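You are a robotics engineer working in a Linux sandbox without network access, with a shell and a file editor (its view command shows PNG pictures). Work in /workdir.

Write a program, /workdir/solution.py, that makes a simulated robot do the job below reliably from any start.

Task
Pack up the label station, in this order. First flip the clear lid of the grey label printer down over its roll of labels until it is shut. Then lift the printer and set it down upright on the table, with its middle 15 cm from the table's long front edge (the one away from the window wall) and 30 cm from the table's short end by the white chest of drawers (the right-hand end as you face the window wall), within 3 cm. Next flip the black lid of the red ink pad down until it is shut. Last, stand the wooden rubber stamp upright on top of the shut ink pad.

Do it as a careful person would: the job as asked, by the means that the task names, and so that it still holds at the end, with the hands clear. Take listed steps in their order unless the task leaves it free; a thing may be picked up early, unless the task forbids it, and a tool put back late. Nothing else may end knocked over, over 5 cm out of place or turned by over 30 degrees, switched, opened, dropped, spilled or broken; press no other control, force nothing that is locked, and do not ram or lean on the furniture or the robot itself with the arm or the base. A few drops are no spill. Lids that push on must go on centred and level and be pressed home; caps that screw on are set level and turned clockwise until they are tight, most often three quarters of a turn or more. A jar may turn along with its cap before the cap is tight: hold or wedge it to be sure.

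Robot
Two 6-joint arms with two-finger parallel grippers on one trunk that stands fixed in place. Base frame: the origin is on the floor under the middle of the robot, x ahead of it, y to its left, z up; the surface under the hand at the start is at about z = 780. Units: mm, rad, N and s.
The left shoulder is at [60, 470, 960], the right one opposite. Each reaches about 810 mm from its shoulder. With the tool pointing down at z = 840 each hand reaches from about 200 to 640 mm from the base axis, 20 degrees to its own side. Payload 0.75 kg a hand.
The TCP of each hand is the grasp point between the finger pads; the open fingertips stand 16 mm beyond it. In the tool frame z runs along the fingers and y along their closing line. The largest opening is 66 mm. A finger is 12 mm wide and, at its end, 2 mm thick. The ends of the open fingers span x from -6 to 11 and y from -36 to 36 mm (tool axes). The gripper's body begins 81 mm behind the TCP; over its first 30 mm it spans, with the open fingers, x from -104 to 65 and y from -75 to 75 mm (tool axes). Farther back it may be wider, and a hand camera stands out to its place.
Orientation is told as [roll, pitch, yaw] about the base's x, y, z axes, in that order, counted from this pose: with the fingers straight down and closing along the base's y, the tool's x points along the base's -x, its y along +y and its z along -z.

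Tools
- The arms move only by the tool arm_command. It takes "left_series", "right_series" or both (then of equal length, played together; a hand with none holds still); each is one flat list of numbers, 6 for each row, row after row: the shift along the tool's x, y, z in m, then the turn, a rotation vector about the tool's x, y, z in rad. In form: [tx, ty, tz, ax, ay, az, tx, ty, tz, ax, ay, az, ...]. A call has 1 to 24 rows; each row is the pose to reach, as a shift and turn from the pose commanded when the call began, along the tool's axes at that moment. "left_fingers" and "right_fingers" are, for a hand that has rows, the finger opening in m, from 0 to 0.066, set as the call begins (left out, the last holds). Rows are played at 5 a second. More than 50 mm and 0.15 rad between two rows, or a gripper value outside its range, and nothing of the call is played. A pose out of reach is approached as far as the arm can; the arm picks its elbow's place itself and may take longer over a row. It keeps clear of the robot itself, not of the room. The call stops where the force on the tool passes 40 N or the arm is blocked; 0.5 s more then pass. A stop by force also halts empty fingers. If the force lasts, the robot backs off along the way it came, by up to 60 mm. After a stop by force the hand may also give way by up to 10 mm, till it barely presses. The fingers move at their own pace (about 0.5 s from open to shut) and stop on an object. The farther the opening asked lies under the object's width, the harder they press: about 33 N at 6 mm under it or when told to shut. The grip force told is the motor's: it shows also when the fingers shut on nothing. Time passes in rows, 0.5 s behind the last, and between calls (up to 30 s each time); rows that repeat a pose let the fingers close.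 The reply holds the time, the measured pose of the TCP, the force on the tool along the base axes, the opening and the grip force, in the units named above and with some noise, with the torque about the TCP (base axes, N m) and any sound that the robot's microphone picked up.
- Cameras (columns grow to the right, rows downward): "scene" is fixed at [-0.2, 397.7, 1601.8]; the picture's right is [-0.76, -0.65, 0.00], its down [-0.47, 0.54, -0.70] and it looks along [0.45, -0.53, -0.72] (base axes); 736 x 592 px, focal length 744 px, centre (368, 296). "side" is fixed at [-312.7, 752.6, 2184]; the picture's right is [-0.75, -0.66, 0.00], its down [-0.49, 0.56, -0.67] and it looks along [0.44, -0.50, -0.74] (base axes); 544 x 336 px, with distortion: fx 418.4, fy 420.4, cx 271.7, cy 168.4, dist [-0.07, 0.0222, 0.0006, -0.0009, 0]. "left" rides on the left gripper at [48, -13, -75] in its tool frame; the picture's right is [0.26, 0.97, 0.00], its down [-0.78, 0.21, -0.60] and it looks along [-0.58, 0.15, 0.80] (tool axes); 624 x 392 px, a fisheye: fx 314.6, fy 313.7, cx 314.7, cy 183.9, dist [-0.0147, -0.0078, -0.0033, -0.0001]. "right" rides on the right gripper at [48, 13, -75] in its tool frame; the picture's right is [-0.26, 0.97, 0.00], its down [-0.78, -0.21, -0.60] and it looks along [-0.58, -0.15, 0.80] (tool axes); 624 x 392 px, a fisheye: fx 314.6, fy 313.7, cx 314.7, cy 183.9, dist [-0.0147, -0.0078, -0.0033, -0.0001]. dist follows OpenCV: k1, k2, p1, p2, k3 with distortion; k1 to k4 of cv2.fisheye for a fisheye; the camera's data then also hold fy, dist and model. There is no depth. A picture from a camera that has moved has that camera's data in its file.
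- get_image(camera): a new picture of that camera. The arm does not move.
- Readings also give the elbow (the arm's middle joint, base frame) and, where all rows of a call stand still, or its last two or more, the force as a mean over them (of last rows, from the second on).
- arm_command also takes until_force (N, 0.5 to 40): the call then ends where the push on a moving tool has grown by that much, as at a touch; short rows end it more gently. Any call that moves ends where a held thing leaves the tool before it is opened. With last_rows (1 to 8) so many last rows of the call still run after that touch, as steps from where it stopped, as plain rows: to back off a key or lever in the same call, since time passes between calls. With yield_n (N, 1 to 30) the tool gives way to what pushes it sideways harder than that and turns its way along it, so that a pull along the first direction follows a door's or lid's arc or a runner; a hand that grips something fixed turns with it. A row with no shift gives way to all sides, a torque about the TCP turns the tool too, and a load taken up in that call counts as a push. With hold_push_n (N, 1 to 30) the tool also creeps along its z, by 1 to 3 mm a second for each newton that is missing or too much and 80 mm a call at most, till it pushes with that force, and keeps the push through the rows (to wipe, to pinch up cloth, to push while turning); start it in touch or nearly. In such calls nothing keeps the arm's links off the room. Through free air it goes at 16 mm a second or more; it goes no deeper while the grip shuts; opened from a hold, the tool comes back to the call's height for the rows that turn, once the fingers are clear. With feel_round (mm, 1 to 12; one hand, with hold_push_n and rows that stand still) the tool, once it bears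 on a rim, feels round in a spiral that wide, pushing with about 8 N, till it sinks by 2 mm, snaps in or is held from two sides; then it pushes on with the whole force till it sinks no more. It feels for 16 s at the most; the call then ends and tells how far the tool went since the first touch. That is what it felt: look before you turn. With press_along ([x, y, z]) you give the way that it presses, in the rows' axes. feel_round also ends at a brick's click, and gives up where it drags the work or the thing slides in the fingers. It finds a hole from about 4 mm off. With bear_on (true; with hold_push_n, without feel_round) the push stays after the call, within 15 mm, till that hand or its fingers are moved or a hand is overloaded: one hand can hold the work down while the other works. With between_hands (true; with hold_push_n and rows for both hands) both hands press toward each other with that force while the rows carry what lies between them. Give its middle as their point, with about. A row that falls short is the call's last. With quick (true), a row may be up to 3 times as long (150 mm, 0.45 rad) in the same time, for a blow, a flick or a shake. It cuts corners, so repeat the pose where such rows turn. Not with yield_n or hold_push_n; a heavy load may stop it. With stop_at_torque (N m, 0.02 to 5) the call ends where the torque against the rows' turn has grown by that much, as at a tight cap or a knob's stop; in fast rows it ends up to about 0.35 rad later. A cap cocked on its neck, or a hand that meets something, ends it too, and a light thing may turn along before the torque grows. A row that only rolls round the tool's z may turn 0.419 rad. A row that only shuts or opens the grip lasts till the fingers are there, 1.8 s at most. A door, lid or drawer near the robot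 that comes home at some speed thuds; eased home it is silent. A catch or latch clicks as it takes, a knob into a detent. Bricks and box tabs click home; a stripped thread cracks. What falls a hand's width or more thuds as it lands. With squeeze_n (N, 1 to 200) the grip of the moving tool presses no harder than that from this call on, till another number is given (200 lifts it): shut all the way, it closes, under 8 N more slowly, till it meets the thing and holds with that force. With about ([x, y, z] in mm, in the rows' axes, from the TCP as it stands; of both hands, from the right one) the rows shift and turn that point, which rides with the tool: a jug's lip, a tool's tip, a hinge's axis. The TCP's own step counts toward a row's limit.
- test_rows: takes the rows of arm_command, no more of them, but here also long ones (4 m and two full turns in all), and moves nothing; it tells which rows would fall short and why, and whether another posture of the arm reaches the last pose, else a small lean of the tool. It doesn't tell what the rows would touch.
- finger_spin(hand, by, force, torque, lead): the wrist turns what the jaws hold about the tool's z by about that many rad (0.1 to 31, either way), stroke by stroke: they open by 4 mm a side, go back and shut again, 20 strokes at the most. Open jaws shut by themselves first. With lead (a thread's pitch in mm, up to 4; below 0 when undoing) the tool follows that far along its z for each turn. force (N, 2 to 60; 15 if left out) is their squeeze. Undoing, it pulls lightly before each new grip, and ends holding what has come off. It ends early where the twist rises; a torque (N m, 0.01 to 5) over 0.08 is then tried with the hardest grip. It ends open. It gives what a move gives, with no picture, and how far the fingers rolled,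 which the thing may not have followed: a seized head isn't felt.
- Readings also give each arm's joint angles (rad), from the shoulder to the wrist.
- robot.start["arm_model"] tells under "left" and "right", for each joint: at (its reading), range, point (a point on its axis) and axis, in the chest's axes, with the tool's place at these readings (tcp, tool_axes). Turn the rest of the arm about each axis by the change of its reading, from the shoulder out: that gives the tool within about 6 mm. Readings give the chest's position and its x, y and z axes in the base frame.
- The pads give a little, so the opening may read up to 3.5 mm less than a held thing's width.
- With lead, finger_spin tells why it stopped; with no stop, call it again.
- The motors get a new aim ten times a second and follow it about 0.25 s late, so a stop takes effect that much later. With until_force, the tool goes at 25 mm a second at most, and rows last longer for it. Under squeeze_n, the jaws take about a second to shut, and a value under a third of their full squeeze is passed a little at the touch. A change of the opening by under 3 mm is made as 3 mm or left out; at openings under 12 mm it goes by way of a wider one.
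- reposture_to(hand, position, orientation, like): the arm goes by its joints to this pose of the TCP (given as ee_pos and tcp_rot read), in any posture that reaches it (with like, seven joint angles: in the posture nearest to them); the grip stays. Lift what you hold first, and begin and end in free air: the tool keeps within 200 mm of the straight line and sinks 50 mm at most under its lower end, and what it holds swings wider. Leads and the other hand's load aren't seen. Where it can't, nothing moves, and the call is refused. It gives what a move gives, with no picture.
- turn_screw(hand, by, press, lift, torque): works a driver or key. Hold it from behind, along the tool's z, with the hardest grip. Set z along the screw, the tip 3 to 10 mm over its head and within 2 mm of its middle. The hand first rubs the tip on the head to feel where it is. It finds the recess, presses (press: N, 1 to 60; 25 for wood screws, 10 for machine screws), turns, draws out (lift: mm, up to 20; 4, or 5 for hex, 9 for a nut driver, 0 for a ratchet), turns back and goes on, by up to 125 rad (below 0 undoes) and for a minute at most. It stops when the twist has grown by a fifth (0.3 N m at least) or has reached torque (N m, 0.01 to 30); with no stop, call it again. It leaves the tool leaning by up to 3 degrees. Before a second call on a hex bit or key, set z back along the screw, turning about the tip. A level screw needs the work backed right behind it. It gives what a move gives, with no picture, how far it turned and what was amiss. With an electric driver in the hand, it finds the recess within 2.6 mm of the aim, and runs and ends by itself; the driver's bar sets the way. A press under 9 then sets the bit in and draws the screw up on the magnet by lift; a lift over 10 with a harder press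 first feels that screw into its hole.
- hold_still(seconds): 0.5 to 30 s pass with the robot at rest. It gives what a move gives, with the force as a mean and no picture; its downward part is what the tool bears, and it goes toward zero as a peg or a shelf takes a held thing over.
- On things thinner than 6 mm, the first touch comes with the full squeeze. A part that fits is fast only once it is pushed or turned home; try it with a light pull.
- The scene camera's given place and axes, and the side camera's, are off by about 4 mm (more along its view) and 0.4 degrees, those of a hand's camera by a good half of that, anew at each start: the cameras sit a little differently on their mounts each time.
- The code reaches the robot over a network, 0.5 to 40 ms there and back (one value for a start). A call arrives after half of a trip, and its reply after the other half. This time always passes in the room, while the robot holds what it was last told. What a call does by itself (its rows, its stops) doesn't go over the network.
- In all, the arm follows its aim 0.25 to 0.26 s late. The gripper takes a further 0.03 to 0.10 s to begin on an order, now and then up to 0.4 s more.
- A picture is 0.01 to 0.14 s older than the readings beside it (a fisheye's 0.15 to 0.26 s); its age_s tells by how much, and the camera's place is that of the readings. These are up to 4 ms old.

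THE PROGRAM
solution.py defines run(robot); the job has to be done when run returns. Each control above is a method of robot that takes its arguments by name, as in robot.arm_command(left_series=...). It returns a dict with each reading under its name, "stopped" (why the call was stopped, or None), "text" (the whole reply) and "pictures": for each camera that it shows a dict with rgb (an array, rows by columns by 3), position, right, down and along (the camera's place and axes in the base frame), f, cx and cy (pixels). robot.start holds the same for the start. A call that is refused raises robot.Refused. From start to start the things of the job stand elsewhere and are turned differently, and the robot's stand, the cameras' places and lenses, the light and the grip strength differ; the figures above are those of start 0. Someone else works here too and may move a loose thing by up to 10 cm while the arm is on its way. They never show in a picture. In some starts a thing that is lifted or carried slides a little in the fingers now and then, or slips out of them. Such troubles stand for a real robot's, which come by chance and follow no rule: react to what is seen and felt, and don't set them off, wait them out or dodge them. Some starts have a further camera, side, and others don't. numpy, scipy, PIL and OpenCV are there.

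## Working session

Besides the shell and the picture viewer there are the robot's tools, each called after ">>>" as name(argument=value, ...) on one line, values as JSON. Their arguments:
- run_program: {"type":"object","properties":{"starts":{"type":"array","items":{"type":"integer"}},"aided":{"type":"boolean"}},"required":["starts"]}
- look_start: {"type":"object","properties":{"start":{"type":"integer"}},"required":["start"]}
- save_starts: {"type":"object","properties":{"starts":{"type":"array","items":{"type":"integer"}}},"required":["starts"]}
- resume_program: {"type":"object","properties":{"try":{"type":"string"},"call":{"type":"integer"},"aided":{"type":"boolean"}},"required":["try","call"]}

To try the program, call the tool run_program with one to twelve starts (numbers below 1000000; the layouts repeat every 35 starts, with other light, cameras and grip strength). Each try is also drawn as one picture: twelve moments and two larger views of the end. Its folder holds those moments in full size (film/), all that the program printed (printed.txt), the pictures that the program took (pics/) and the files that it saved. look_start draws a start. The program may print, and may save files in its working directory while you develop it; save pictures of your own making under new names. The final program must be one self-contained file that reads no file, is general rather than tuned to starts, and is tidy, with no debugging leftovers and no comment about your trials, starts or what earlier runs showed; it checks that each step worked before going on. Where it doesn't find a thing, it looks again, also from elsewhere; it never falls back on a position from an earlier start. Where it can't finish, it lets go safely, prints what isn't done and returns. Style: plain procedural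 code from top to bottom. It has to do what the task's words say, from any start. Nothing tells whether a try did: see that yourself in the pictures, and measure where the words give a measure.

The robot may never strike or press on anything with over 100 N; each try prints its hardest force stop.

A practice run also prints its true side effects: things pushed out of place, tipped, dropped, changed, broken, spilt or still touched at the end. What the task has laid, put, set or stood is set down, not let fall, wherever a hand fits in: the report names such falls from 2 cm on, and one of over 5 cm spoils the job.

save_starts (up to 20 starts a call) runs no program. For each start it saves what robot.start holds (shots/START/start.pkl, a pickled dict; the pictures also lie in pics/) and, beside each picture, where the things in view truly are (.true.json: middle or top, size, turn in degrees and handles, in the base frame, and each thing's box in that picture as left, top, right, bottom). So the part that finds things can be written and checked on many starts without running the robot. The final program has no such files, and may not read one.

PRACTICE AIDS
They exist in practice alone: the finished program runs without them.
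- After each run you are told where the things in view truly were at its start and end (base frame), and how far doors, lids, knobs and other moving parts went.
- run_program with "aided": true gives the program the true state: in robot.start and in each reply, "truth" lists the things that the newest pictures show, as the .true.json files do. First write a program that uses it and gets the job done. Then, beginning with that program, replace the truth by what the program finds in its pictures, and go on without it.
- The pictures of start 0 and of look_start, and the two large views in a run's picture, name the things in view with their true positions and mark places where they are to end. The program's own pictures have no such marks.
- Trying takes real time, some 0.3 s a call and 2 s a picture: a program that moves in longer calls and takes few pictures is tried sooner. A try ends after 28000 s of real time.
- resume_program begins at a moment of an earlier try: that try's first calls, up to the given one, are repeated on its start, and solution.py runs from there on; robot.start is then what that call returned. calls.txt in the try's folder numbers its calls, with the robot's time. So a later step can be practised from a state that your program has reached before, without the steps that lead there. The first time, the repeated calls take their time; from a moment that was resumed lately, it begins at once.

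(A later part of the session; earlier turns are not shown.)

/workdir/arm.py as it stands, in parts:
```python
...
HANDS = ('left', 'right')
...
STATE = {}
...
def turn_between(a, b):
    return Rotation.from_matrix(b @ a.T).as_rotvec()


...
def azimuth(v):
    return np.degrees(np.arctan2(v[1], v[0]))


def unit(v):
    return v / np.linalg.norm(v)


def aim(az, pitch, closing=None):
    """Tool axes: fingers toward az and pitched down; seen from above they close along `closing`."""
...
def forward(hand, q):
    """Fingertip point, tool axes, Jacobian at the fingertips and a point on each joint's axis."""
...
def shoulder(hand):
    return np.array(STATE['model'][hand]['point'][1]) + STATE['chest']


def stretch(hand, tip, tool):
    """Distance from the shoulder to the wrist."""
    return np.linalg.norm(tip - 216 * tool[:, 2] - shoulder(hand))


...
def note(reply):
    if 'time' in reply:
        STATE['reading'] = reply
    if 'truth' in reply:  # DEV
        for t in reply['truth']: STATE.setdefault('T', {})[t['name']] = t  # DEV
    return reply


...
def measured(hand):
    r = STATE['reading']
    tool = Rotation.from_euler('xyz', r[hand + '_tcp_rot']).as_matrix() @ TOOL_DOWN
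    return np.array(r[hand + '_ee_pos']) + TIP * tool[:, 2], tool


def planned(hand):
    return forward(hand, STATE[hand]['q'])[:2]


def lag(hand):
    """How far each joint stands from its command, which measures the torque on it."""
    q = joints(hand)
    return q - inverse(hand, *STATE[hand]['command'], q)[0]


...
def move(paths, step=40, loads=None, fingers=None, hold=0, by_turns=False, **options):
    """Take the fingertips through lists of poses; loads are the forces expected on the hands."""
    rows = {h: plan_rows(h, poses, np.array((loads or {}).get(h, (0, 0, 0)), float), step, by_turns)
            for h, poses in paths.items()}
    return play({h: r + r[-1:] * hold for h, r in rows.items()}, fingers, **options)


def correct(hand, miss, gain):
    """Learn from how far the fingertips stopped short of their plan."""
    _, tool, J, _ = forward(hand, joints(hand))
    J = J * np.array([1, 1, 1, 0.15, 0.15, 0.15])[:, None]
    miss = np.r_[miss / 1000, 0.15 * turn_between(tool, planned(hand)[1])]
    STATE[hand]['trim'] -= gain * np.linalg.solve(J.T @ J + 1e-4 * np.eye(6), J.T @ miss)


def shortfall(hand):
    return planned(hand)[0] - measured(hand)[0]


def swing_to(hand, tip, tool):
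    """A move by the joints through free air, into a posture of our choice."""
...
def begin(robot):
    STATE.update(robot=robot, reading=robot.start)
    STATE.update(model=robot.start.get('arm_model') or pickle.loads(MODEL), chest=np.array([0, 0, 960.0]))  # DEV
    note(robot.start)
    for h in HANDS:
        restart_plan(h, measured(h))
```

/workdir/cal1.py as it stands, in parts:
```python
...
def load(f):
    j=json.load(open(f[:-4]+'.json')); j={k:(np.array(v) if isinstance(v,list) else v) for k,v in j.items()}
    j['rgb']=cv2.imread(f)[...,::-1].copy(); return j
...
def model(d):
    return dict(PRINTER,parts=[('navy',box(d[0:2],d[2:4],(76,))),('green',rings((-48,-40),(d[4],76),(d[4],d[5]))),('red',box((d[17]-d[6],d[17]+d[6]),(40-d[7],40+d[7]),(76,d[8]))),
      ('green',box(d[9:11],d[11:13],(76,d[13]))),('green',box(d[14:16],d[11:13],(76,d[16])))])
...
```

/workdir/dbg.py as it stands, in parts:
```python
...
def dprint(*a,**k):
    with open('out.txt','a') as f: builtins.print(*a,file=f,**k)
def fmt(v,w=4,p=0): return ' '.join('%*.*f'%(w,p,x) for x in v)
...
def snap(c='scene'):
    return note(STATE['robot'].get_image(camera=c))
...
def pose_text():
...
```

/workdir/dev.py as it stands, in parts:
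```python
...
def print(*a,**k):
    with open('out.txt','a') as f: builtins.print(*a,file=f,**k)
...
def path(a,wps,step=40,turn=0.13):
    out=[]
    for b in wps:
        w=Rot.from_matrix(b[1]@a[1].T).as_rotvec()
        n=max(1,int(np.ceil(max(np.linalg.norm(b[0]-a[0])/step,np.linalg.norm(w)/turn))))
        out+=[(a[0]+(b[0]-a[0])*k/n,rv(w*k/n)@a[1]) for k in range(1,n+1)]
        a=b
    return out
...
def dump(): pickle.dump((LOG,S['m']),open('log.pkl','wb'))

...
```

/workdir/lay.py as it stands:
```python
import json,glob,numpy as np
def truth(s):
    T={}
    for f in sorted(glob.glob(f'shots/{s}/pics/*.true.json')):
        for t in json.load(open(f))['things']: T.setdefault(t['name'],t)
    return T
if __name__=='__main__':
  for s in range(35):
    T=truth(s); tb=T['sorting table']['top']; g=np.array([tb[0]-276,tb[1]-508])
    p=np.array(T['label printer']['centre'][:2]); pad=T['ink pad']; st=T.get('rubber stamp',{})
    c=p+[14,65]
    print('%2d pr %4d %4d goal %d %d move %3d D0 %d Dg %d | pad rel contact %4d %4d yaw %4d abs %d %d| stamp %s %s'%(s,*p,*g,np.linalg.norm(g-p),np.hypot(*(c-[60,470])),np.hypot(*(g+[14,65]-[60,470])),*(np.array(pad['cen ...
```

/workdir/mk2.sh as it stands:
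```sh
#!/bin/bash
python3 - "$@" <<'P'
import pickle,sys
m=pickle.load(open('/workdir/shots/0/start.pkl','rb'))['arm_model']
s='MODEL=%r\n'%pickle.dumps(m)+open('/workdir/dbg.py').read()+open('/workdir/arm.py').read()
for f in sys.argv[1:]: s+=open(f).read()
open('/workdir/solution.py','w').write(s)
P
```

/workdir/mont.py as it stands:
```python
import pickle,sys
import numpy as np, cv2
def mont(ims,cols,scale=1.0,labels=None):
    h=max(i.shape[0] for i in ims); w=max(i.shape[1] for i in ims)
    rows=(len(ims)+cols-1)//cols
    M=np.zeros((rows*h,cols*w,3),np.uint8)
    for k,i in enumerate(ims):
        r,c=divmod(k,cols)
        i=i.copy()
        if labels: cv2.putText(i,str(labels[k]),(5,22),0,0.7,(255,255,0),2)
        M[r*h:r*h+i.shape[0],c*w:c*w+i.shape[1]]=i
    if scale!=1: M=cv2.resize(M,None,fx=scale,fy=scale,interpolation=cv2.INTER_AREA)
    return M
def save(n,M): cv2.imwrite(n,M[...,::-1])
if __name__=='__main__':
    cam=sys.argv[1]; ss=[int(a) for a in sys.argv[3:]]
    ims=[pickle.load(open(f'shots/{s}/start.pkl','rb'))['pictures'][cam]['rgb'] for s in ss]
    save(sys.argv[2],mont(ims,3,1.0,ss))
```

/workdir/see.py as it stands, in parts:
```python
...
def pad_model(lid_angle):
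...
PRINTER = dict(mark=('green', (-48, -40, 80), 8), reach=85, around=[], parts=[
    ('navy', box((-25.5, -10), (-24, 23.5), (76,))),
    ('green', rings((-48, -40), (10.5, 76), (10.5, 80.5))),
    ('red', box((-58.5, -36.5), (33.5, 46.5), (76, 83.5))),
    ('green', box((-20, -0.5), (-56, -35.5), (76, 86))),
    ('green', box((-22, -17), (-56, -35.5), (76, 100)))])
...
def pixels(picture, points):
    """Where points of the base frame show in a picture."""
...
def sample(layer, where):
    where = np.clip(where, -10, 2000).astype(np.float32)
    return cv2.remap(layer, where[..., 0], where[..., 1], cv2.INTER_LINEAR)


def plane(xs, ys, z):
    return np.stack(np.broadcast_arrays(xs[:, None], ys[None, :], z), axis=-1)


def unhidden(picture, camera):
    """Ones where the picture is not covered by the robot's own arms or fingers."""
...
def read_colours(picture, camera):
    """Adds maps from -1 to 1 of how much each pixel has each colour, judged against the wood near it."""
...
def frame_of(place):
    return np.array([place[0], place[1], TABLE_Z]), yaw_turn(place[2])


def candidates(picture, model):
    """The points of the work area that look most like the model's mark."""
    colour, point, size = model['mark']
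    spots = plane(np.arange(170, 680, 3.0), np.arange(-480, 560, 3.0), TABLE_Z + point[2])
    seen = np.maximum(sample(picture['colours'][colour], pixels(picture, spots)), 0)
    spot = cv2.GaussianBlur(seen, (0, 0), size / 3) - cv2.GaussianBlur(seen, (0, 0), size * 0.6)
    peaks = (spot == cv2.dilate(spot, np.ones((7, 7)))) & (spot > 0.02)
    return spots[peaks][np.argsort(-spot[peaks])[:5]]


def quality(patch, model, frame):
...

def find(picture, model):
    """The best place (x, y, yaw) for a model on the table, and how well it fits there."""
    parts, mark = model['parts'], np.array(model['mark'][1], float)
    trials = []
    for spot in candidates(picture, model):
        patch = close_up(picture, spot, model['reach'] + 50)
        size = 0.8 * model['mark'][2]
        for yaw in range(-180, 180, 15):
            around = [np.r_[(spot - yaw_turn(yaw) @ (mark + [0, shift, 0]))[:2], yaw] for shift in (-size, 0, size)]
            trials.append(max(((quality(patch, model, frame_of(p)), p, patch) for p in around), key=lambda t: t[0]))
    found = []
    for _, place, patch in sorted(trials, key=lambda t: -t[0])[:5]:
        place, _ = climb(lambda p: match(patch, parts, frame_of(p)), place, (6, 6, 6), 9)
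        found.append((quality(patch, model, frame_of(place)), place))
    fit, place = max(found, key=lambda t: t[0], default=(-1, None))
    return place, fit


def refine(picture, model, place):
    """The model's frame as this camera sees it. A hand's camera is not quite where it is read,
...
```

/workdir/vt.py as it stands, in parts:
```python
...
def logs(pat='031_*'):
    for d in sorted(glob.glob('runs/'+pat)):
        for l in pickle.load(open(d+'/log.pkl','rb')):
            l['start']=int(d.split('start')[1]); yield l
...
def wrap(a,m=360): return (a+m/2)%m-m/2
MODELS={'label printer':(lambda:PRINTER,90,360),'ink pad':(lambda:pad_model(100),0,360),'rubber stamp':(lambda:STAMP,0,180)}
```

View /workdir/v/a.png

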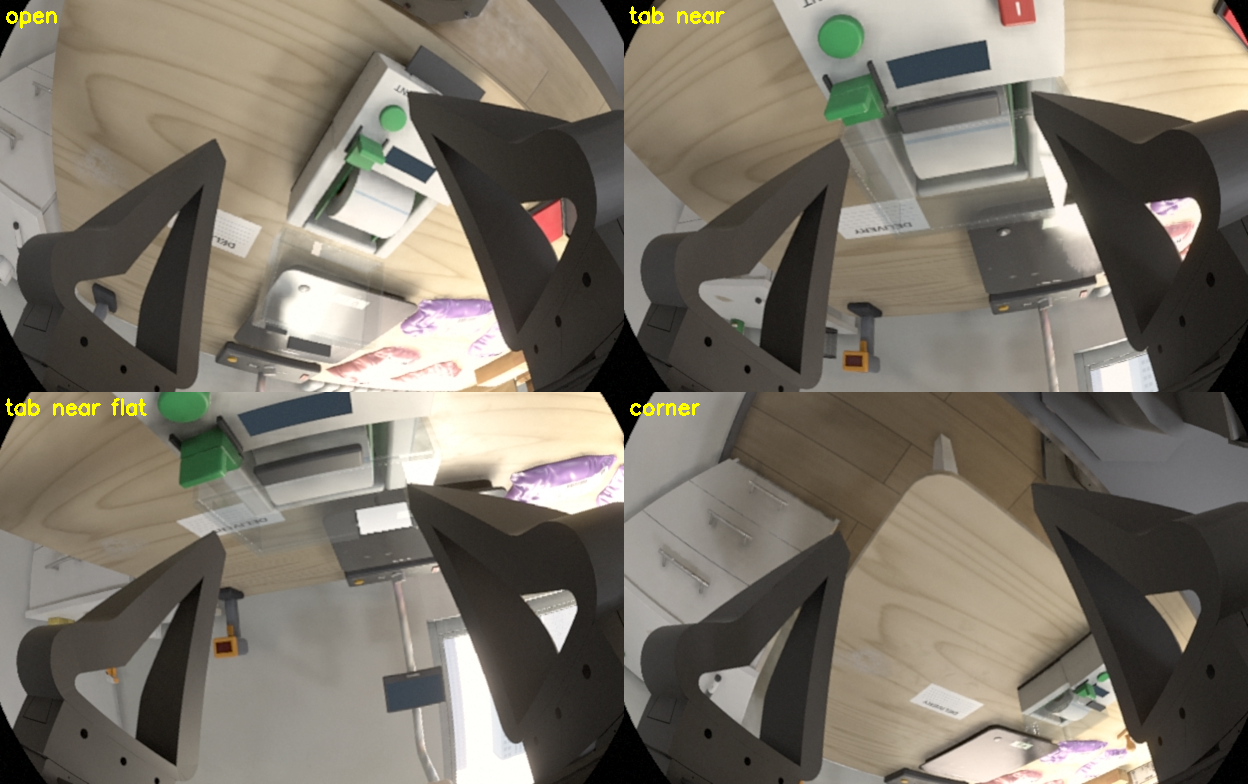

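```bash
cd /workdir; python3 - <<'E'
s=open('see.py').read()
s=s.replace('''def candidates(picture, model):
    """The points of the work area that look most like the model's mark."""''','''def candidates(picture, model, near):
    """The points of the work area that look most like the model's mark."""''')
s=s.replace('''& (spot > 0.02)
''','''& (spot > 0.02)
    if near is not None:
        peaks &= np.linalg.norm((spots - near[0] - near[1] @ point)[..., :2], axis=-1) < 140
''')
s=s.replace("def find(picture, model):","def find(picture, model, near=None):").replace("in candidates(picture, model):","in candidates(picture, model, near):")
open('see.py','w').write(s)
E
cat > look.py <<'E'


# ---------------------------------------------------------------- looking and reaching

class Unfinished(Exception):
    """A step cannot be completed."""


def at(frame, *point):
    return frame[0] + frame[1] @ np.array(point, float)


def take_picture(camera):
    return read_colours(note(STATE['robot'].get_image(camera=camera))['pictures'][camera], camera)


def sight(camera, model, near=None):
    """The frame of a thing in a new picture, or None if it isn't clearly there."""
    picture = take_picture(camera)
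    place, fit = find(picture, model, near) if picture else (None, -1)
    if fit < 0.15:
        dprint('  sight', camera, 'none %.2f' % fit)  # DEV
        return None
    frame, fit = refine(picture, model, place)
    dev_sight(camera, picture, model, frame, fit)  # DEV
    return frame if fit > (0.4 if camera in HANDS else 0.25) else None


def steep(hand, tip, az=None, pitch=88, limit=535):
    """The steepest tool toward az that reaches a point without stretching the arm too far."""
    az = azimuth(tip - shoulder(hand)) if az is None else az
    tools = [aim(az, p) for p in range(pitch, 29, -1)]
    return next((t for t in tools if stretch(hand, tip, t) < limit), tools[-1])


def settle(hand, pose, step=20, within=1.5, **options):
    """Move to a pose and take out what the soft joints leave of the way."""
    stopped = move({hand: [pose]}, step, hold=1, **options)
    for _ in range(3):
        if stopped or np.linalg.norm(shortfall(hand)) < within:
            break
        correct(hand, shortfall(hand), 0.8)
        stopped = move({hand: [pose]}, hold=1)
    return stopped
E
cat >> dbg.py <<'E'

LOG=[]
def dev_name(model):
    return {'green':'label printer','orange':'rubber stamp'}.get(model['mark'][0],'ink pad')
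def dev_sight(camera,picture,model,frame,fit):
    n=dev_name(model); t=STATE.get('T',{}).get(n)
    o='  sight %-5s %-6s q%.2f at %s yaw %4.0f lean %.0f'%(camera,n.split()[1],fit,fmt(frame[0]),azimuth(frame[1][:,0]),np.degrees(np.arccos(min(1,frame[1][2,2]))))
    if t: o+=' | true %s yaw %d tilt %d'%(fmt(t['centre']),t['yaw']+90*(n=='label printer'),t['tilt'])
    dprint(o)
def r1(tag,h='right',frame=None,pic=False):
    tip=measured(h)[0]
    if frame is not None: tip=frame[1].T@(tip-frame[0])
    r=STATE['reading']
    dprint('%-6s t%3.0f tip %s d%3.0f e%s F%s lag%s w%.1f g%.0f'%(tag,r['time'],fmt(tip),stretch(h,*measured(h)),fmt(-shortfall(h),3),fmt(r[h+'_ft_force'],3),fmt(1000*lag(h)[:3],3),r[h+'_grip_width'],r[h+'_gripper_force']),pose_text() if pic and 'T' in STATE else '')
E
cat > t7.py <<'E'
HINGE = np.array([110.0, 0.0, 63.0])
def shut(frame):
    P = lambda *o: at(frame, *(HINGE + o))
    sweep, press = frame[1]@aim(68, 42), frame[1]@aim(50, 55)
    swing_to('right', P(40, -150, 170), sweep)
    arc = [P(88 * -np.cos(a) + 40 * np.sin(a), -35, 88 * np.sin(a) + 40 * np.cos(a) + 5)
           for a in np.radians([100, 85, 70, 55, 40, 25, 10])]
    move({'right': [(P(90, -100, 80), sweep), (P(90, -35, 80), sweep)]}, fingers={'right': 0})
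    move({'right': [(p, sweep) for p in arc] + [(P(-88, -15, 52), press)]}, step=15)
    for z,f in ((42,0),(38,0),(36,3),(36,6),(36,9),(36,12),(36,15)):
        move({'right': [(P(-88, -15, z), press)]}, step=6, loads={'right': (0, 0, f)})
        if 'click' in STATE['heard']: break
    dprint('click at',z,f,STATE['heard'])
    move({'right': [(P(-88, -15, 70), press), (P(-120, -15, 130), press)]},fingers={'right':66})
def run(robot):
    begin(robot); H='right'
    swing_to('left',np.array([330,400,1040.]),aim(-10,80))
    f=sight('scene',PRINTER); shut(f)
    tip=at(f,-4,0,86); pitch=next(p for p in range(86,40,-1) if stretch(H,tip,aim(0,p))<545); dprint('pitch',pitch,'r',np.linalg.norm((tip-shoulder(H))[:2]))
    R=lambda: f[1]@aim(0,pitch)
    swing_to(H,at(f,-50,0,170),R()); STATE['robot'].hold_still(seconds=0.5)
    f=sight(H,PRINTER,f)
    move({H:[(at(f,-20,0,120),R())]},20,hold=2); f=sight(H,PRINTER,f)
    settle(H,(at(f,-7,0,106),R()),10,fingers={H:58}); r1('above',H,f); snap(H)
    move({H:[(at(f,-6,0,86),R())]},4,hold=1); r1('down',H,f); snap(H)
    move({H:[(at(f,-2,0,86),R())]},2,hold=1); r1('in',H,f)
    move({H:[(at(f,-2,0,86),R())]},fingers={H:0},hold=4); r1('shut',H,f,1); snap(H)
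    for z in (92,100,108,116,124,130):
        if move({H:[(at(f,-2,0,z),R())]},3,loads={H:(0,0,-8.5)},hold=1): break
        r1('up%d'%z,H,f,1)
    snap(H)
    inw=unit((shoulder(H)-tip)*[1,1,0])
    for s in (15,30,45,60):
        if move({H:[(at(f,-2,0,130)+s*inw,R())]},5,loads={H:(0,0,-8.5)},hold=1): break
        r1('in%d'%s,H,f,1)
    for z,w in ((106,1),(96,1),(90,0.5),(86,0)):
        move({H:[(at(f,-2,0,z)+s*inw,R())]},step=3,loads={H:(0,0,-8.5*w)})
    move({H:[planned(H)]},fingers={H:58},hold=3); r1('open',H,f,1)
    move({H:[(planned(H)[0]+[-3,0,80],R())]},step=10)
E
./mk2.sh see.py look.py t7.py
```

```text
(no output)
```

>>> run_program(starts=[16,29,1], aided=true)

```text
start 16: the program ran to its end; ended at 43 s after 43 calls; force stops 3, the hardest at 40 N; side effects: none; picture: runs/032_start16/film.png
truly, at the start (base frame, mm): printer lid middle [563.0, -15.0, 890.0], turned to 105.0 degrees (shut 0.0, open 105.0); label printer middle [415.0, -15.0, 820.0], turned -90.0 degrees; sorting table top [756.0, 308.0, 780.0], turned -90.0 degrees; ink pad lid middle [498.0, 134.0, 822.0], turned to 100.3 degrees (shut 0.0, open 178.0); rubber stamp middle [396.0, 294.0, 819.0], turned 51.0 degrees; ink pad middle [457.0, 159.0, 787.0], turned -121.0 degrees; printer power switch middle [366.0, 25.0, 859.0], turned to -12.0 degrees (shut -12.0, open 12.0); print key middle [367.0, -55.0, 858.0], slid to -0.0 (shut 0.0, open 3.0); printer lid latch middle [402.0, -60.0, 864.0], slid to -0.0 (shut 0.0, open 6.0); label roll middle [459.0, -15.0, 828.0], turned 0.0 degrees
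truly, at the end (base frame, mm): printer lid middle [464.0, -21.0, 868.0], turned to -0.0 degrees (shut 0.0, open 105.0); label printer middle [409.0, -23.0, 820.0], turned -88.0 degrees; sorting table top [756.0, 308.0, 780.0], turned -90.0 degrees; ink pad lid middle [498.0, 134.0, 822.0], turned to 100.3 degrees (shut 0.0, open 178.0); rubber stamp middle [396.0, 294.0, 819.0], turned 51.0 degrees; ink pad middle [457.0, 159.0, 787.0], turned -121.0 degrees; printer lid latch middle [398.0, -68.0, 864.0], slid to -0.0 (shut 0.0, open 6.0); print key middle [362.0, -64.0, 858.0], slid to -0.0 (shut 0.0, open 3.0); printer power switch middle [359.0, 16.0, 859.0], turned to -12.0 degrees (shut -12.0, open 12.0); label roll middle [454.0, -22.0, 828.0], turned 2.0 degrees; parcel scale tare button middle [705.0, -51.0, 809.0], slid to -0.0 (shut 0.0, open 2.0); delivery card middle [680.0, -210.0, 780.0], turned -90.0 degrees
truly, parts that move: printer lid turns from 0 (shut) to 105 (open) degrees: 105 at the start, -0 to 105 on the way, -0 at the end; ink pad lid turns from 0 (shut) to 178 (open) degrees: 100.3 at the start, 100.3 to 100.3 on the way, 100.3 at the end; printer power switch turns from -12 (shut) to 12 (open) degrees: -12 at the start, -12 to -12 on the way, -12 at the end; print key slides from 0 (shut) to 3 (open) mm: -0 at the start, -0 to -0 on the way, -0 at the end; printer lid latch slides from 0 (shut) to 6 (open) mm: -0 at the start, -0 to 1.6 on the way, -0 at the end; parcel scale tare button slides from 0 (shut) to 2 (open) mm: -0 at the start, -0 to -0 on the way, -0 at the end

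start 29: the program ran to its end; ended at 44 s after 46 calls; force stops 3, the hardest at 40 N; side effects: none; picture: runs/032_start29/film.png
truly, at the start (base frame, mm): printer lid middle [613.0, -67.0, 890.0], turned to 105.0 degrees (shut 0.0, open 105.0); label printer middle [465.0, -67.0, 820.0], turned -90.0 degrees; sorting table top [706.0, 307.0, 780.0], turned -90.0 degrees; ink pad lid middle [447.0, 117.0, 822.0], turned to 100.3 degrees (shut 0.0, open 178.0); rubber stamp middle [329.0, 327.0, 819.0], turned -41.0 degrees; ink pad middle [460.0, 164.0, 787.0], turned 164.0 degrees; printer power switch middle [416.0, -27.0, 859.0], turned to -12.0 degrees (shut -12.0, open 12.0); print key middle [417.0, -107.0, 858.0], slid to -0.0 (shut 0.0, open 3.0); printer lid latch middle [452.0, -112.0, 864.0], slid to -0.0 (shut 0.0, open 6.0); label roll middle [509.0, -67.0, 828.0], turned 0.0 degrees; mailing bag middle [665.0, 291.0, 793.0], turned -164.0 degrees
truly, at the end (base frame, mm): printer lid middle [514.0, -72.0, 868.0], turned to -0.0 degrees (shut 0.0, open 105.0); label printer middle [459.0, -74.0, 820.0], turned -88.0 degrees; sorting table top [706.0, 307.0, 780.0], turned -90.0 degrees; ink pad lid middle [447.0, 117.0, 822.0], turned to 100.3 degrees (shut 0.0, open 178.0); rubber stamp middle [329.0, 327.0, 819.0], turned -41.0 degrees; ink pad middle [460.0, 164.0, 787.0], turned 164.0 degrees; printer lid latch middle [448.0, -119.0, 864.0], slid to -0.0 (shut 0.0, open 6.0); print key middle [412.0, -115.0, 858.0], slid to -0.0 (shut 0.0, open 3.0); printer power switch middle [410.0, -35.0, 859.0], turned to -12.0 degrees (shut -12.0, open 12.0); label roll middle [514.0, -72.0, 828.0], turned -178.0 degrees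; parcel scale tare button middle [655.0, -51.0, 809.0], slid to -0.0 (shut 0.0, open 2.0); delivery card middle [630.0, -210.0, 780.0], turned -90.0 degrees; parcel scale middle [770.0, 30.0, 794.0], turned -90.0 degrees; mailing bag middle [665.0, 291.0, 793.0], turned -164.0 degrees
truly, parts that move: printer lid turns from 0 (shut) to 105 (open) degrees: 105 at the start, -0 to 105 on the way, -0 at the end; ink pad lid turns from 0 (shut) to 178 (open) degrees: 100.3 at the start, 100.3 to 100.3 on the way, 100.3 at the end; printer power switch turns from -12 (shut) to 12 (open) degrees: -12 at the start, -12 to -12 on the way, -12 at the end; print key slides from 0 (shut) to 3 (open) mm: -0 at the start, -0 to -0 on the way, -0 at the end; printer lid latch slides from 0 (shut) to 6 (open) mm: -0 at the start, -0 to 2.7 on the way, -0 at the end; parcel scale tare button slides from 0 (shut) to 2 (open) mm: -0 at the start, -0 to -0 on the way, -0 at the end; clear key slides from 0 (shut) to 3 (open) mm: -0 at the start, -0 to -0 on the way, -0 at the end; booking dial turns from -45 (shut) to 45 (open) degrees: 45 at the start, 45 to 45 on the way, 45 at the end

start 1: the program ran to its end; ended at 55 s after 57 calls; force stops 0; side effects: none; picture: runs/032_start1/film.png
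truly, at the start (base frame, mm): printer lid middle [582.0, -67.0, 890.0], turned to 105.0 degrees (shut 0.0, open 105.0); label printer middle [434.0, -67.0, 820.0], turned -90.0 degrees; sorting table top [706.0, 258.0, 780.0], turned -90.0 degrees; ink pad lid middle [358.0, 158.0, 822.0], turned to 100.3 degrees (shut 0.0, open 178.0); rubber stamp middle [522.0, 164.0, 819.0], turned -88.0 degrees; ink pad middle [383.0, 117.0, 787.0], turned 31.0 degrees; printer power switch middle [385.0, -27.0, 859.0], turned to -12.0 degrees (shut -12.0, open 12.0); print key middle [386.0, -107.0, 858.0], slid to -0.0 (shut 0.0, open 3.0); printer lid latch middle [421.0, -112.0, 864.0], slid to -0.0 (shut 0.0, open 6.0); label roll middle [478.0, -67.0, 828.0], turned 0.0 degrees; mailing bag middle [665.0, 241.0, 793.0], turned -164.0 degrees
truly, at the end (base frame, mm): printer lid middle [519.0, -48.0, 893.0], turned to 31.6 degrees (shut 0.0, open 105.0); label printer middle [445.0, -65.0, 820.0], turned -77.0 degrees; sorting table top [706.0, 258.0, 780.0], turned -90.0 degrees; ink pad lid middle [358.0, 158.0, 822.0], turned to 100.3 degrees (shut 0.0, open 178.0); rubber stamp middle [522.0, 164.0, 819.0], turned -88.0 degrees; ink pad middle [383.0, 117.0, 787.0], turned 31.0 degrees; print key middle [407.0, -115.0, 858.0], slid to -0.0 (shut 0.0, open 3.0); printer lid latch middle [443.0, -112.0, 864.0], slid to -0.0 (shut 0.0, open 6.0); printer power switch middle [389.0, -37.0, 859.0], turned to -12.0 degrees (shut -12.0, open 12.0); label roll middle [487.0, -55.0, 828.0], turned 13.0 degrees; parcel scale tare button middle [655.0, -101.0, 809.0], slid to -0.0 (shut 0.0, open 2.0); delivery card middle [630.0, -260.0, 780.0], turned -90.0 degrees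; parcel scale middle [770.0, -20.0, 794.0], turned -90.0 degrees
truly, parts that move: printer lid turns from 0 (shut) to 105 (open) degrees: 105 at the start, 31.6 to 105 on the way, 31.6 at the end; ink pad lid turns from 0 (shut) to 178 (open) degrees: 100.3 at the start, 100.3 to 100.3 on the way, 100.3 at the end; printer power switch turns from -12 (shut) to 12 (open) degrees: -12 at the start, -12 to -12 on the way, -12 at the end; print key slides from 0 (shut) to 3 (open) mm: -0 at the start, -0 to -0 on the way, -0 at the end; printer lid latch slides from 0 (shut) to 6 (open) mm: -0 at the start, -0 to 0.3 on the way, -0 at the end; parcel scale tare button slides from 0 (shut) to 2 (open) mm: -0 at the start, -0 to -0 on the way, -0 at the end; booking dial turns from -45 (shut) to 45 (open) degrees: 45 at the start, 45 to 45 on the way, 45 at the end
```

```bash
cd /workdir; for d in runs/032_*; do echo $d; grep -v "ik short" $d/out.txt | cut -c1-200; done
```

```text
runs/032_start1
  sight scene printer q0.47 at  417  -54  780 yaw   -0 lean 0 | true  434  -67  820 yaw 0 tilt 0
click at 36 15 
pitch 84 r 545.1922760462799
  sight right printer q0.81 at  441  -75  772 yaw   19 lean 4 | true  445  -65  820 yaw 13 tilt 0
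  sight right printer q0.76 at  443  -75  775 yaw   18 lean 4 | true  445  -65  820 yaw 13 tilt 0
above  t 26 tip   -6    0  105 d560 e  0   0  -1 F -6  -5  -1 lag  3  14   4 w58.5 g0 
down   t 28 tip   -6   -1   90 d555 e  0  -1   4 F  5   5   8 lag -0   7 -11 w58.5 g0 
in     t 29 tip   -4   -1   87 d558 e -2  -2   2 F-20 -19  -1 lag  4   6  13 w58.5 g0 
shut   t 31 tip   -4   -1   87 d557 e -2  -1   1 F -5  -5   2 lag  2   6  13 w0.0 g19  P  445  -65  820 yaw 13 tilt 0 FL,FR,RL,RR   0   0   0   0
up92   t 33 tip   -1    1  113 d561 e  2   2  21 F -2  -2 -10 lag  1  51  12 w0.0 g20  P  445  -65  820 yaw 13 tilt 0 FL,FR,RL,RR   0   0   0   0
up100  t 34 tip   -1    1  121 d563 e  2   2  21 F -2  -2  -9 lag  2  54   8 w0.0 g20  P  445  -65  820 yaw 13 tilt 0 FL,FR,RL,RR   0   0   0   0
up108  t 35 tip   -2    1  128 d565 e  1   2  20 F -3  -2  -9 lag  2  53  12 w0.0 g20  P  445  -65  820 yaw 13 tilt 0 FL,FR,RL,RR   0   0   0   0
up116  t 37 tip   -2    2  136 d568 e  1   2  20 F -2  -1  -9 lag  3  55   9 w0.0 g20  P  445  -65  820 yaw 13 tilt 0 FL,FR,RL,RR   0   0   0   0
up124  t 38 tip   -2    2  144 d571 e  1   2  20 F -2  -1  -9 lag  3  55   6 w0.0 g20  P  445  -65  820 yaw 13 tilt 0 FL,FR,RL,RR   0   0   0   0
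up130  t 40 tip   -2    2  152 d574 e  1   2  22 F -3  -2  -9 lag  4  57  -1 w0.0 g19  P  445  -65  820 yaw 13 tilt 0 FL,FR,RL,RR   0   0   0   0
in15   t 41 tip  -14   -6  150 d560 e  2   2  20 F 21  23   3 lag  2  57 -16 w0.0 g19  P  445  -65  820 yaw 13 tilt 0 FL,FR,RL,RR   0   0   0   0
in30   t 42 tip  -27  -14  148 d544 e  1   2  19 F 20  20   2 lag  2  52  -6 w0.0 g19  P  445  -65  820 yaw 13 tilt 0 FL,FR,RL,RR   0   0   0   0
in45   t 44 tip  -40  -21  146 d529 e  1   2  18 F 18  20   2 lag  4  45  -1 w0.0 g19  P  445  -65  820 yaw 13 tilt 0 FL,FR,RL,RR   0   0   0   0
in60   t 45 tip  -52  -29  145 d516 e  2   3  18 F 17  18   2 lag  3  48  -7 w0.0 g20  P  445  -65  820 yaw 13 tilt 0 FL,FR,RL,RR   0   0   0   0
open   t 52 tip  -55  -33   82 d498 e -2  -2  -1 F  4   3   4 lag -2   5   6 w57.7 g0  P  445  -65  820 yaw 13 tilt 0 FL,FR,RL,RR   0   0   0   0
runs/032_start16
  sight scene printer q0.62 at  420  -14  780 yaw    1 lean 0 | true  415  -15  820 yaw 0 tilt 0
  >> ['heard: click']
click at 38 0 heard: click
pitch 68 r 578.6521436508377
  sight right printer q0.72 at  407  -17  771 yaw   -0 lean 3 | true  415  -14  820 yaw 0 tilt 0
  sight right printer q0.75 at  408  -17  772 yaw   -1 lean 4 | true  415  -14  820 yaw 0 tilt 0
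above  t 19 tip   -6    1  106 d549 e  1   1   0 F-12 -20  -2 lag  2   7  13 w58.0 g0 
down   t 21 tip   -5    2   95 d544 e  2   2   9 F -2  -1  10 lag  3  -8  -1 w57.8 g0 
in     t 23 tip   -5    3   94 d546 e -2   3   8 F-18 -22   6 lag  8  -7  10 w58.8 g2 
shut   t 25 tip   -2    0   94 d547 e  0   0   8 F -3   3  14 lag  4  -2   5 w49.4 g28  P  416  -12  820 yaw 1 tilt 0 FL,FR,RL,RR  -0  -0  -0  -0
up92   t 26 tip   -1    1   98 d549 e  2   1   6 F  7  13 -15 lag  2  77  15 w49.4 g28  P  417  -11  823 yaw 1 tilt 2 FL,FR,RL,RR   5   5  -0  -0
up100  t 27 tip   -1    0  102 d549 e  1   0   2 F -0  -1 -20 lag  3  83  19 w49.5 g27  P  415  -12  826 yaw 0 tilt 4 FL,FR,RL,RR  11  11  -1  -1
up108  t 29 tip   -2   -1  104 d551 e  0  -1  -4 F  3   4 -22 lag  4  89  28 w49.6 g28  P  414  -14  828 yaw 0 tilt 4 FL,FR,RL,RR  14  15  -1  -0
up116  t 30 tip   -1   -0  111 d554 e  1  -0  -5 F  3   4 -21 lag  4  92  23 w49.6 g28  P  415  -13  835 yaw 0 tilt 5 FL,FR,RL,RR  21  22   6   7
up124  t 32 tip   -1    1  119 d557 e  1   1  -5 F  6  10 -21 lag  3  97  17 w49.6 g28  P  415  -12  843 yaw 0 tilt 5 FL,FR,RL,RR  29  30  14  15
up130  t 33 tip   -2   -0  121 d557 e -0  -0  -9 F  4   8 -22 lag  4  98  25 w49.6 g28  P  415  -14  845 yaw 0 tilt 5 FL,FR,RL,RR  32  33  15  16
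  >> ['stopped in row 2 (right hand): the force on the tool passed its limit at 40 N (the readings are from after the stop); the commanded pose is now the me']
  >> ['stopped in row 3 (right hand): the force on the tool passed its limit at 40 N (the readings are from after the stop); the commanded pose is now the me']
  >> ['stopped in row 3 (right hand): the force on the tool passed its limit at 40 N (the readings are from after the stop); the commanded pose is now the me']
open   t 40 tip   -9   -7   95 d532 e  3   5   9 F -0   2  -1 lag  4  -7  -6 w57.4 g0  P  409  -23  820 yaw 2 tilt 0 FL,FR,RL,RR  -0  -0  -0  -0
runs/032_start29
  sight scene printer q0.36 at  458  -80  780 yaw    1 lean 0 | true  465  -67  820 yaw 0 tilt 0
  >> ['heard: click']
click at 36 3 heard: click
pitch 81 r 553.8151017282039
  sight right printer q0.89 at  469  -71  782 yaw    6 lean 2 | true  465  -67  820 yaw 0 tilt 0
  sight right printer q0.79 at  468  -71  782 yaw    6 lean 2 | true  465  -67  820 yaw 0 tilt 0
above  t 22 tip   -7    0  103 d560 e  0   0  -3 F 10  12   5 lag -1  21  -3 w57.5 g0 
down   t 24 tip   -8    3   91 d555 e -3   2   5 F  7  13  12 lag  6   1  -7 w57.1 g0 
in     t 25 tip   -7    3   90 d557 e -6   3   4 F-19 -17  -0 lag 11  -1  16 w57.3 g0 
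shut   t 27 tip   -7    1   89 d558 e -5   1   3 F-20 -20   0 lag  7   2  11 w49.3 g33  P  465  -67  820 yaw 0 tilt 0 FL,FR,RL,RR   0   0   0   0
up92   t 28 tip   -5   -1   93 d559 e -3  -1   1 F 13  15 -15 lag  1  82  22 w49.3 g33  P  466  -69  823 yaw 0 tilt 2 FL,FR,RL,RR   5   5  -0  -0
up100  t 30 tip   -4   -2   97 d560 e -2  -2  -3 F -1  -1 -22 lag -2  85  27 w49.3 g33  P  465  -70  827 yaw 1 tilt 4 FL,FR,RL,RR  12  13  -1   0
up108  t 31 tip   -5   -3  101 d562 e -2  -3  -7 F  3   4 -22 lag -3  90  31 w49.3 g33  P  462  -71  830 yaw 1 tilt 6 FL,FR,RL,RR  18  19  -1   0
up116  t 32 tip   -4   -3  108 d565 e -2  -3  -8 F  3   2 -22 lag -4  94  27 w49.3 g33  P  458  -71  837 yaw 1 tilt 10 FL,FR,RL,RR  30  32  -2   0
up124  t 34 tip   -4   -2  116 d567 e -2  -3  -8 F  8   8 -21 lag -3  97  24 w49.3 g33  P  456  -70  845 yaw 2 tilt 12 FL,FR,RL,RR  41  44   2   4
up130  t 35 tip   -4   -2  121 d569 e -2  -2  -9 F 11  12 -20 lag -1  99  23 w49.3 g33  P  455  -69  850 yaw 2 tilt 12 FL,FR,RL,RR  46  49   7   9
  >> ['stopped in row 2 (right hand): the force on the tool passed its limit at 40 N (the readings are from after the stop); the commanded pose is now the me']
  >> ['stopped in row 3 (right hand): the force on the tool passed its limit at 40 N (the readings are from after the stop); the commanded pose is now the me']
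  >> ['stopped in row 2 (right hand): the force on the tool passed its limit at 40 N (the readings are from after the stop); the commanded pose is now the me']
open   t 41 tip  -14   -3   90 d545 e -1   7   4 F  8  12   3 lag  8   5 -10 w57.0 g0  P  459  -73  820 yaw 2 tilt 0 FL,FR,RL,RR  -0  -0  -0  -0
```

```bash
cd /workdir; cat > cal3.py <<'E'
exec(open('vt.py').read())
import os
from scipy.optimize import least_squares
if not os.path.exists('v/cal3.pkl'):
    D=[]
    for l in logs('031_*'):
        if l['hand'] not in HANDS or l['tag'].startswith('corner'): continue
        k=l['tag'].split()[0]
        n={'open':'label printer','tab':'label printer','pad':'ink pad','padshut':'ink pad','stamp':'rubber stamp'}[k]
        m,dy,mod=MODELS[n]; m=m()
        if k=='padshut': m=pad_model(0); mod=180
        t=l['truth'][n]
        p=read_colours(l['pic'],l['hand']); pl,q0=find(p,m,frame_of([*t['centre'][:2],t['yaw']+dy]))
        fr,q=refine(p,m,pl)
        yaw=azimuth(fr[1][:,0]); yaw=yaw-wrap(yaw-t['yaw']-dy,mod)
        tf=frame_of([*t['centre'][:2],yaw]); Rw=tf[1]@fr[1].T
        D.append(dict(start=l['start'],hand=l['hand'],tag=l['tag'],q=l['q'],tool=l['tool'],true=(tf[0]+Rw@(l['tool'][0]-fr[0]),Rw@l['tool'][1]),fit=q))
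    pickle.dump(D,open('v/cal3.pkl','wb'))
D=pickle.load(open('v/cal3.pkl','rb'))
for s in (1,12,16,31):
  for h in ('right','left'):
    d=[x for x in D if x['start']==s and x['hand']==h]
    for name,sig in (('wrist',[.001,.001,.001,4,4,4]),('all',[1,1,1,4,4,4])):
        def res(v,show=False):
            o=[]
            for x in d:
                p,R=forward(h,x['q']+np.radians(v[:6]))[:2]; p0,R0=forward(h,x['q'])[:2]
                e=np.r_[x['true'][0]-x['tool'][0]-(p-p0)-R@v[6:],np.degrees(turn_between(R,x['true'][1]))]
                o.append(e)
            if show: return np.array(o)
            return np.r_[(np.array(o)/[1.5,1.5,2,1,1,.6]).ravel(),v[:6]/sig,v[6:]/2]
        v=least_squares(res,np.zeros(9),diff_step=None,x_scale=1).x; e=res(v,True)
        print(s,h,'%-5s'%name,fmt(v,5,1),'| rms',fmt(np.sqrt((e**2).mean(0)),4,1))
E
python3 cal3.py
```

```text
1 right wrist   0.0   0.0   0.0  -0.4  -3.1   5.8  11.0   5.9  -8.7 | rms  2.9  1.9  3.2  1.7  2.1  0.3
1 right all     2.4   0.2  -0.3  -3.0  -1.5   8.7   3.4   0.1  -3.4 | rms  1.0  0.8  0.9  1.0  0.7  0.4
1 left wrist  -0.0  -0.0  -0.0   0.5  -1.2  -0.6   3.1  -2.6  -7.2 | rms  3.1  2.7  4.1  1.2  1.9  1.5
1 left all    -0.0  -0.8  -0.1   0.6  -0.4  -0.6   2.0  -2.7  -1.0 | rms  3.1  2.7  3.9  1.2  1.9  1.5
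12 right wrist   0.0  -0.0  -0.0  -1.8   0.0  -0.1   1.5   1.0  -1.4 | rms  0.6  0.9  2.9  1.1  0.8  0.4
12 right all     0.3  -0.2   0.0  -2.0   0.2   0.3   0.7   0.2  -0.0 | rms  0.6  1.1  2.5  1.2  0.7  0.4
12 left wrist   0.0  -0.0  -0.0  -1.0  -0.2   4.8   1.5  -3.4  -5.0 | rms  3.4  2.4  3.1  1.0  0.8  0.5
12 left all     0.8  -0.5  -0.6  -1.6   1.0   5.7   1.2  -0.1   0.8 | rms  3.2  2.1  3.0  0.9  0.6  0.6
16 right wrist   0.0  -0.0  -0.0  -1.9  -0.9   0.5   4.8   1.7  -6.5 | rms  1.2  0.6  1.9  0.9  1.4  0.3
16 right all     0.8  -0.3  -0.1  -2.5  -0.5   1.3   3.1  -0.6  -2.1 | rms  1.2  1.0  0.4  1.1  1.1  0.4
16 left wrist  -0.0  -0.0  -0.0   1.3   1.2  -0.4  -0.2   4.7  -5.4 | rms  3.0  0.5  2.2  0.6  0.9  0.3
16 left all    -1.1  -0.3  -0.4   2.1   1.8  -1.7  -0.3   0.1  -2.0 | rms  2.7  0.9  2.2  0.4  0.7  0.3
31 right wrist  -0.0  -0.0  -0.0   1.7   1.9   3.3  -8.0  -3.0   4.2 | rms  2.2  2.6  3.4  1.5  1.6  0.2
31 right all    -2.0  -0.3   0.1   3.7   1.0   0.8  -2.1  -0.3   1.4 | rms  0.5  1.0  0.6  0.8  0.7  0.4
31 left wrist   0.0  -0.0   0.0   2.1  -3.2   0.9   6.8  -2.8  -4.1 | rms  4.8  1.2  3.1  0.7  1.8  0.6
31 left all     0.2  -1.3   1.3   1.9  -3.8   1.1   3.0  -2.1  -1.7 | rms  4.7  1.2  3.5  0.6  1.6  0.6
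```

```bash
cd /workdir; python3 - <<'E'
exec(open('vt.py').read())
ims=[];names=[]
for l in logs('031_*'):
    if l['hand']=='scene' and l['tag'] in('open','end') and l['start'] in (1,31):
        ims.append(cv2.resize((255*(l['pic']['rgb']/255.)**0.75).astype(np.uint8),(552,444))); names.append('%d %s'%(l['start'],l['tag']))
p=pickle.load(open('shots/0/start.pkl','rb'))['pictures']['side']['rgb']
ims.append(cv2.resize((255*(p/255.)**0.75).astype(np.uint8)[:,60:478],(552,444))); names.append('side')
save('v/a.png',mont(ims,3,1,names))
E
```

```text
(no output)
```

View /workdir/v/a.png

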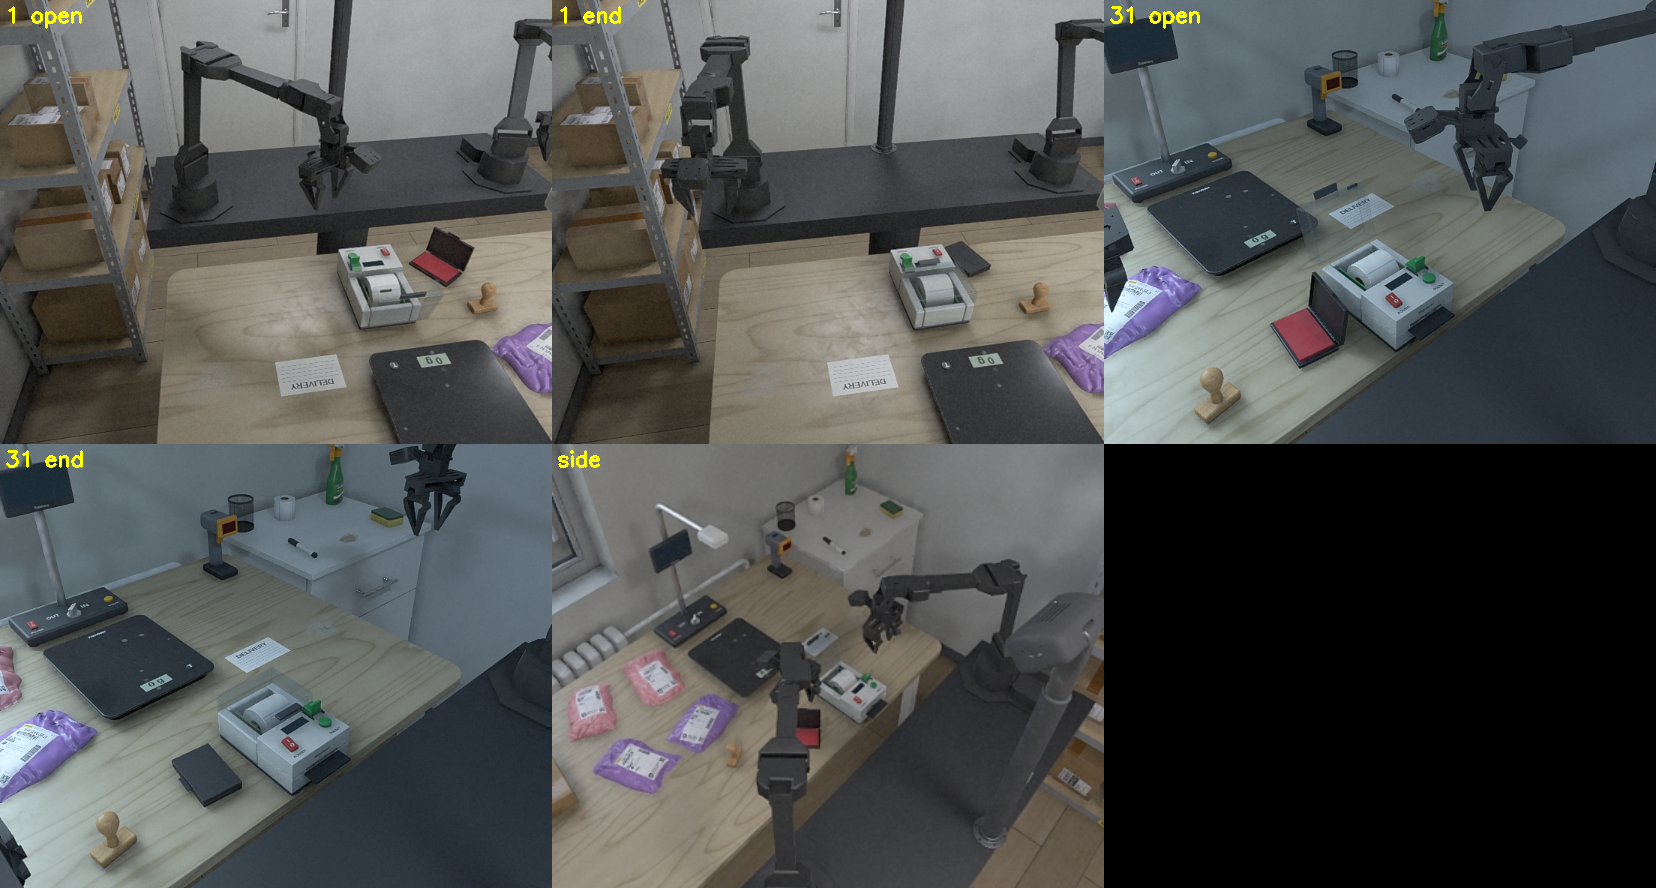

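```bash
cd /workdir; python3 - <<'E'
exec(open('vt.py').read())
print(np.array(STATE['model']['right']['range']))
ims=[];names=[]
for l in logs('031_*'):
    if l['hand']=='right' and l['tag'].startswith('corner'):
        p=l['pic']; w=pixels(p,plane(np.arange(700,50,-2.),np.arange(-100,-800,-2.),780.))
        im=sample(p['rgb'],w)*sample(unhidden(p,'right'),w)[...,None]
        ims.append((255*(im/255.)**0.75).astype(np.uint8)); names.append('%d %s'%(l['start'],l['tag']))
ims=[ims[i*3+j] for j in range(3) for i in range(4)];names=[names[i*3+j] for j in range(3) for i in range(4)]
save('v/a.png',mont(ims,4,1,names))
E
```

```text
[[-3.1  3.1]
 [-1.8  1.2]
 [ 0.   0. ]
 [ 0.   3.1]
 [-3.1  3.1]
 [-1.8  2.2]
 [-3.1  3.1]]
```

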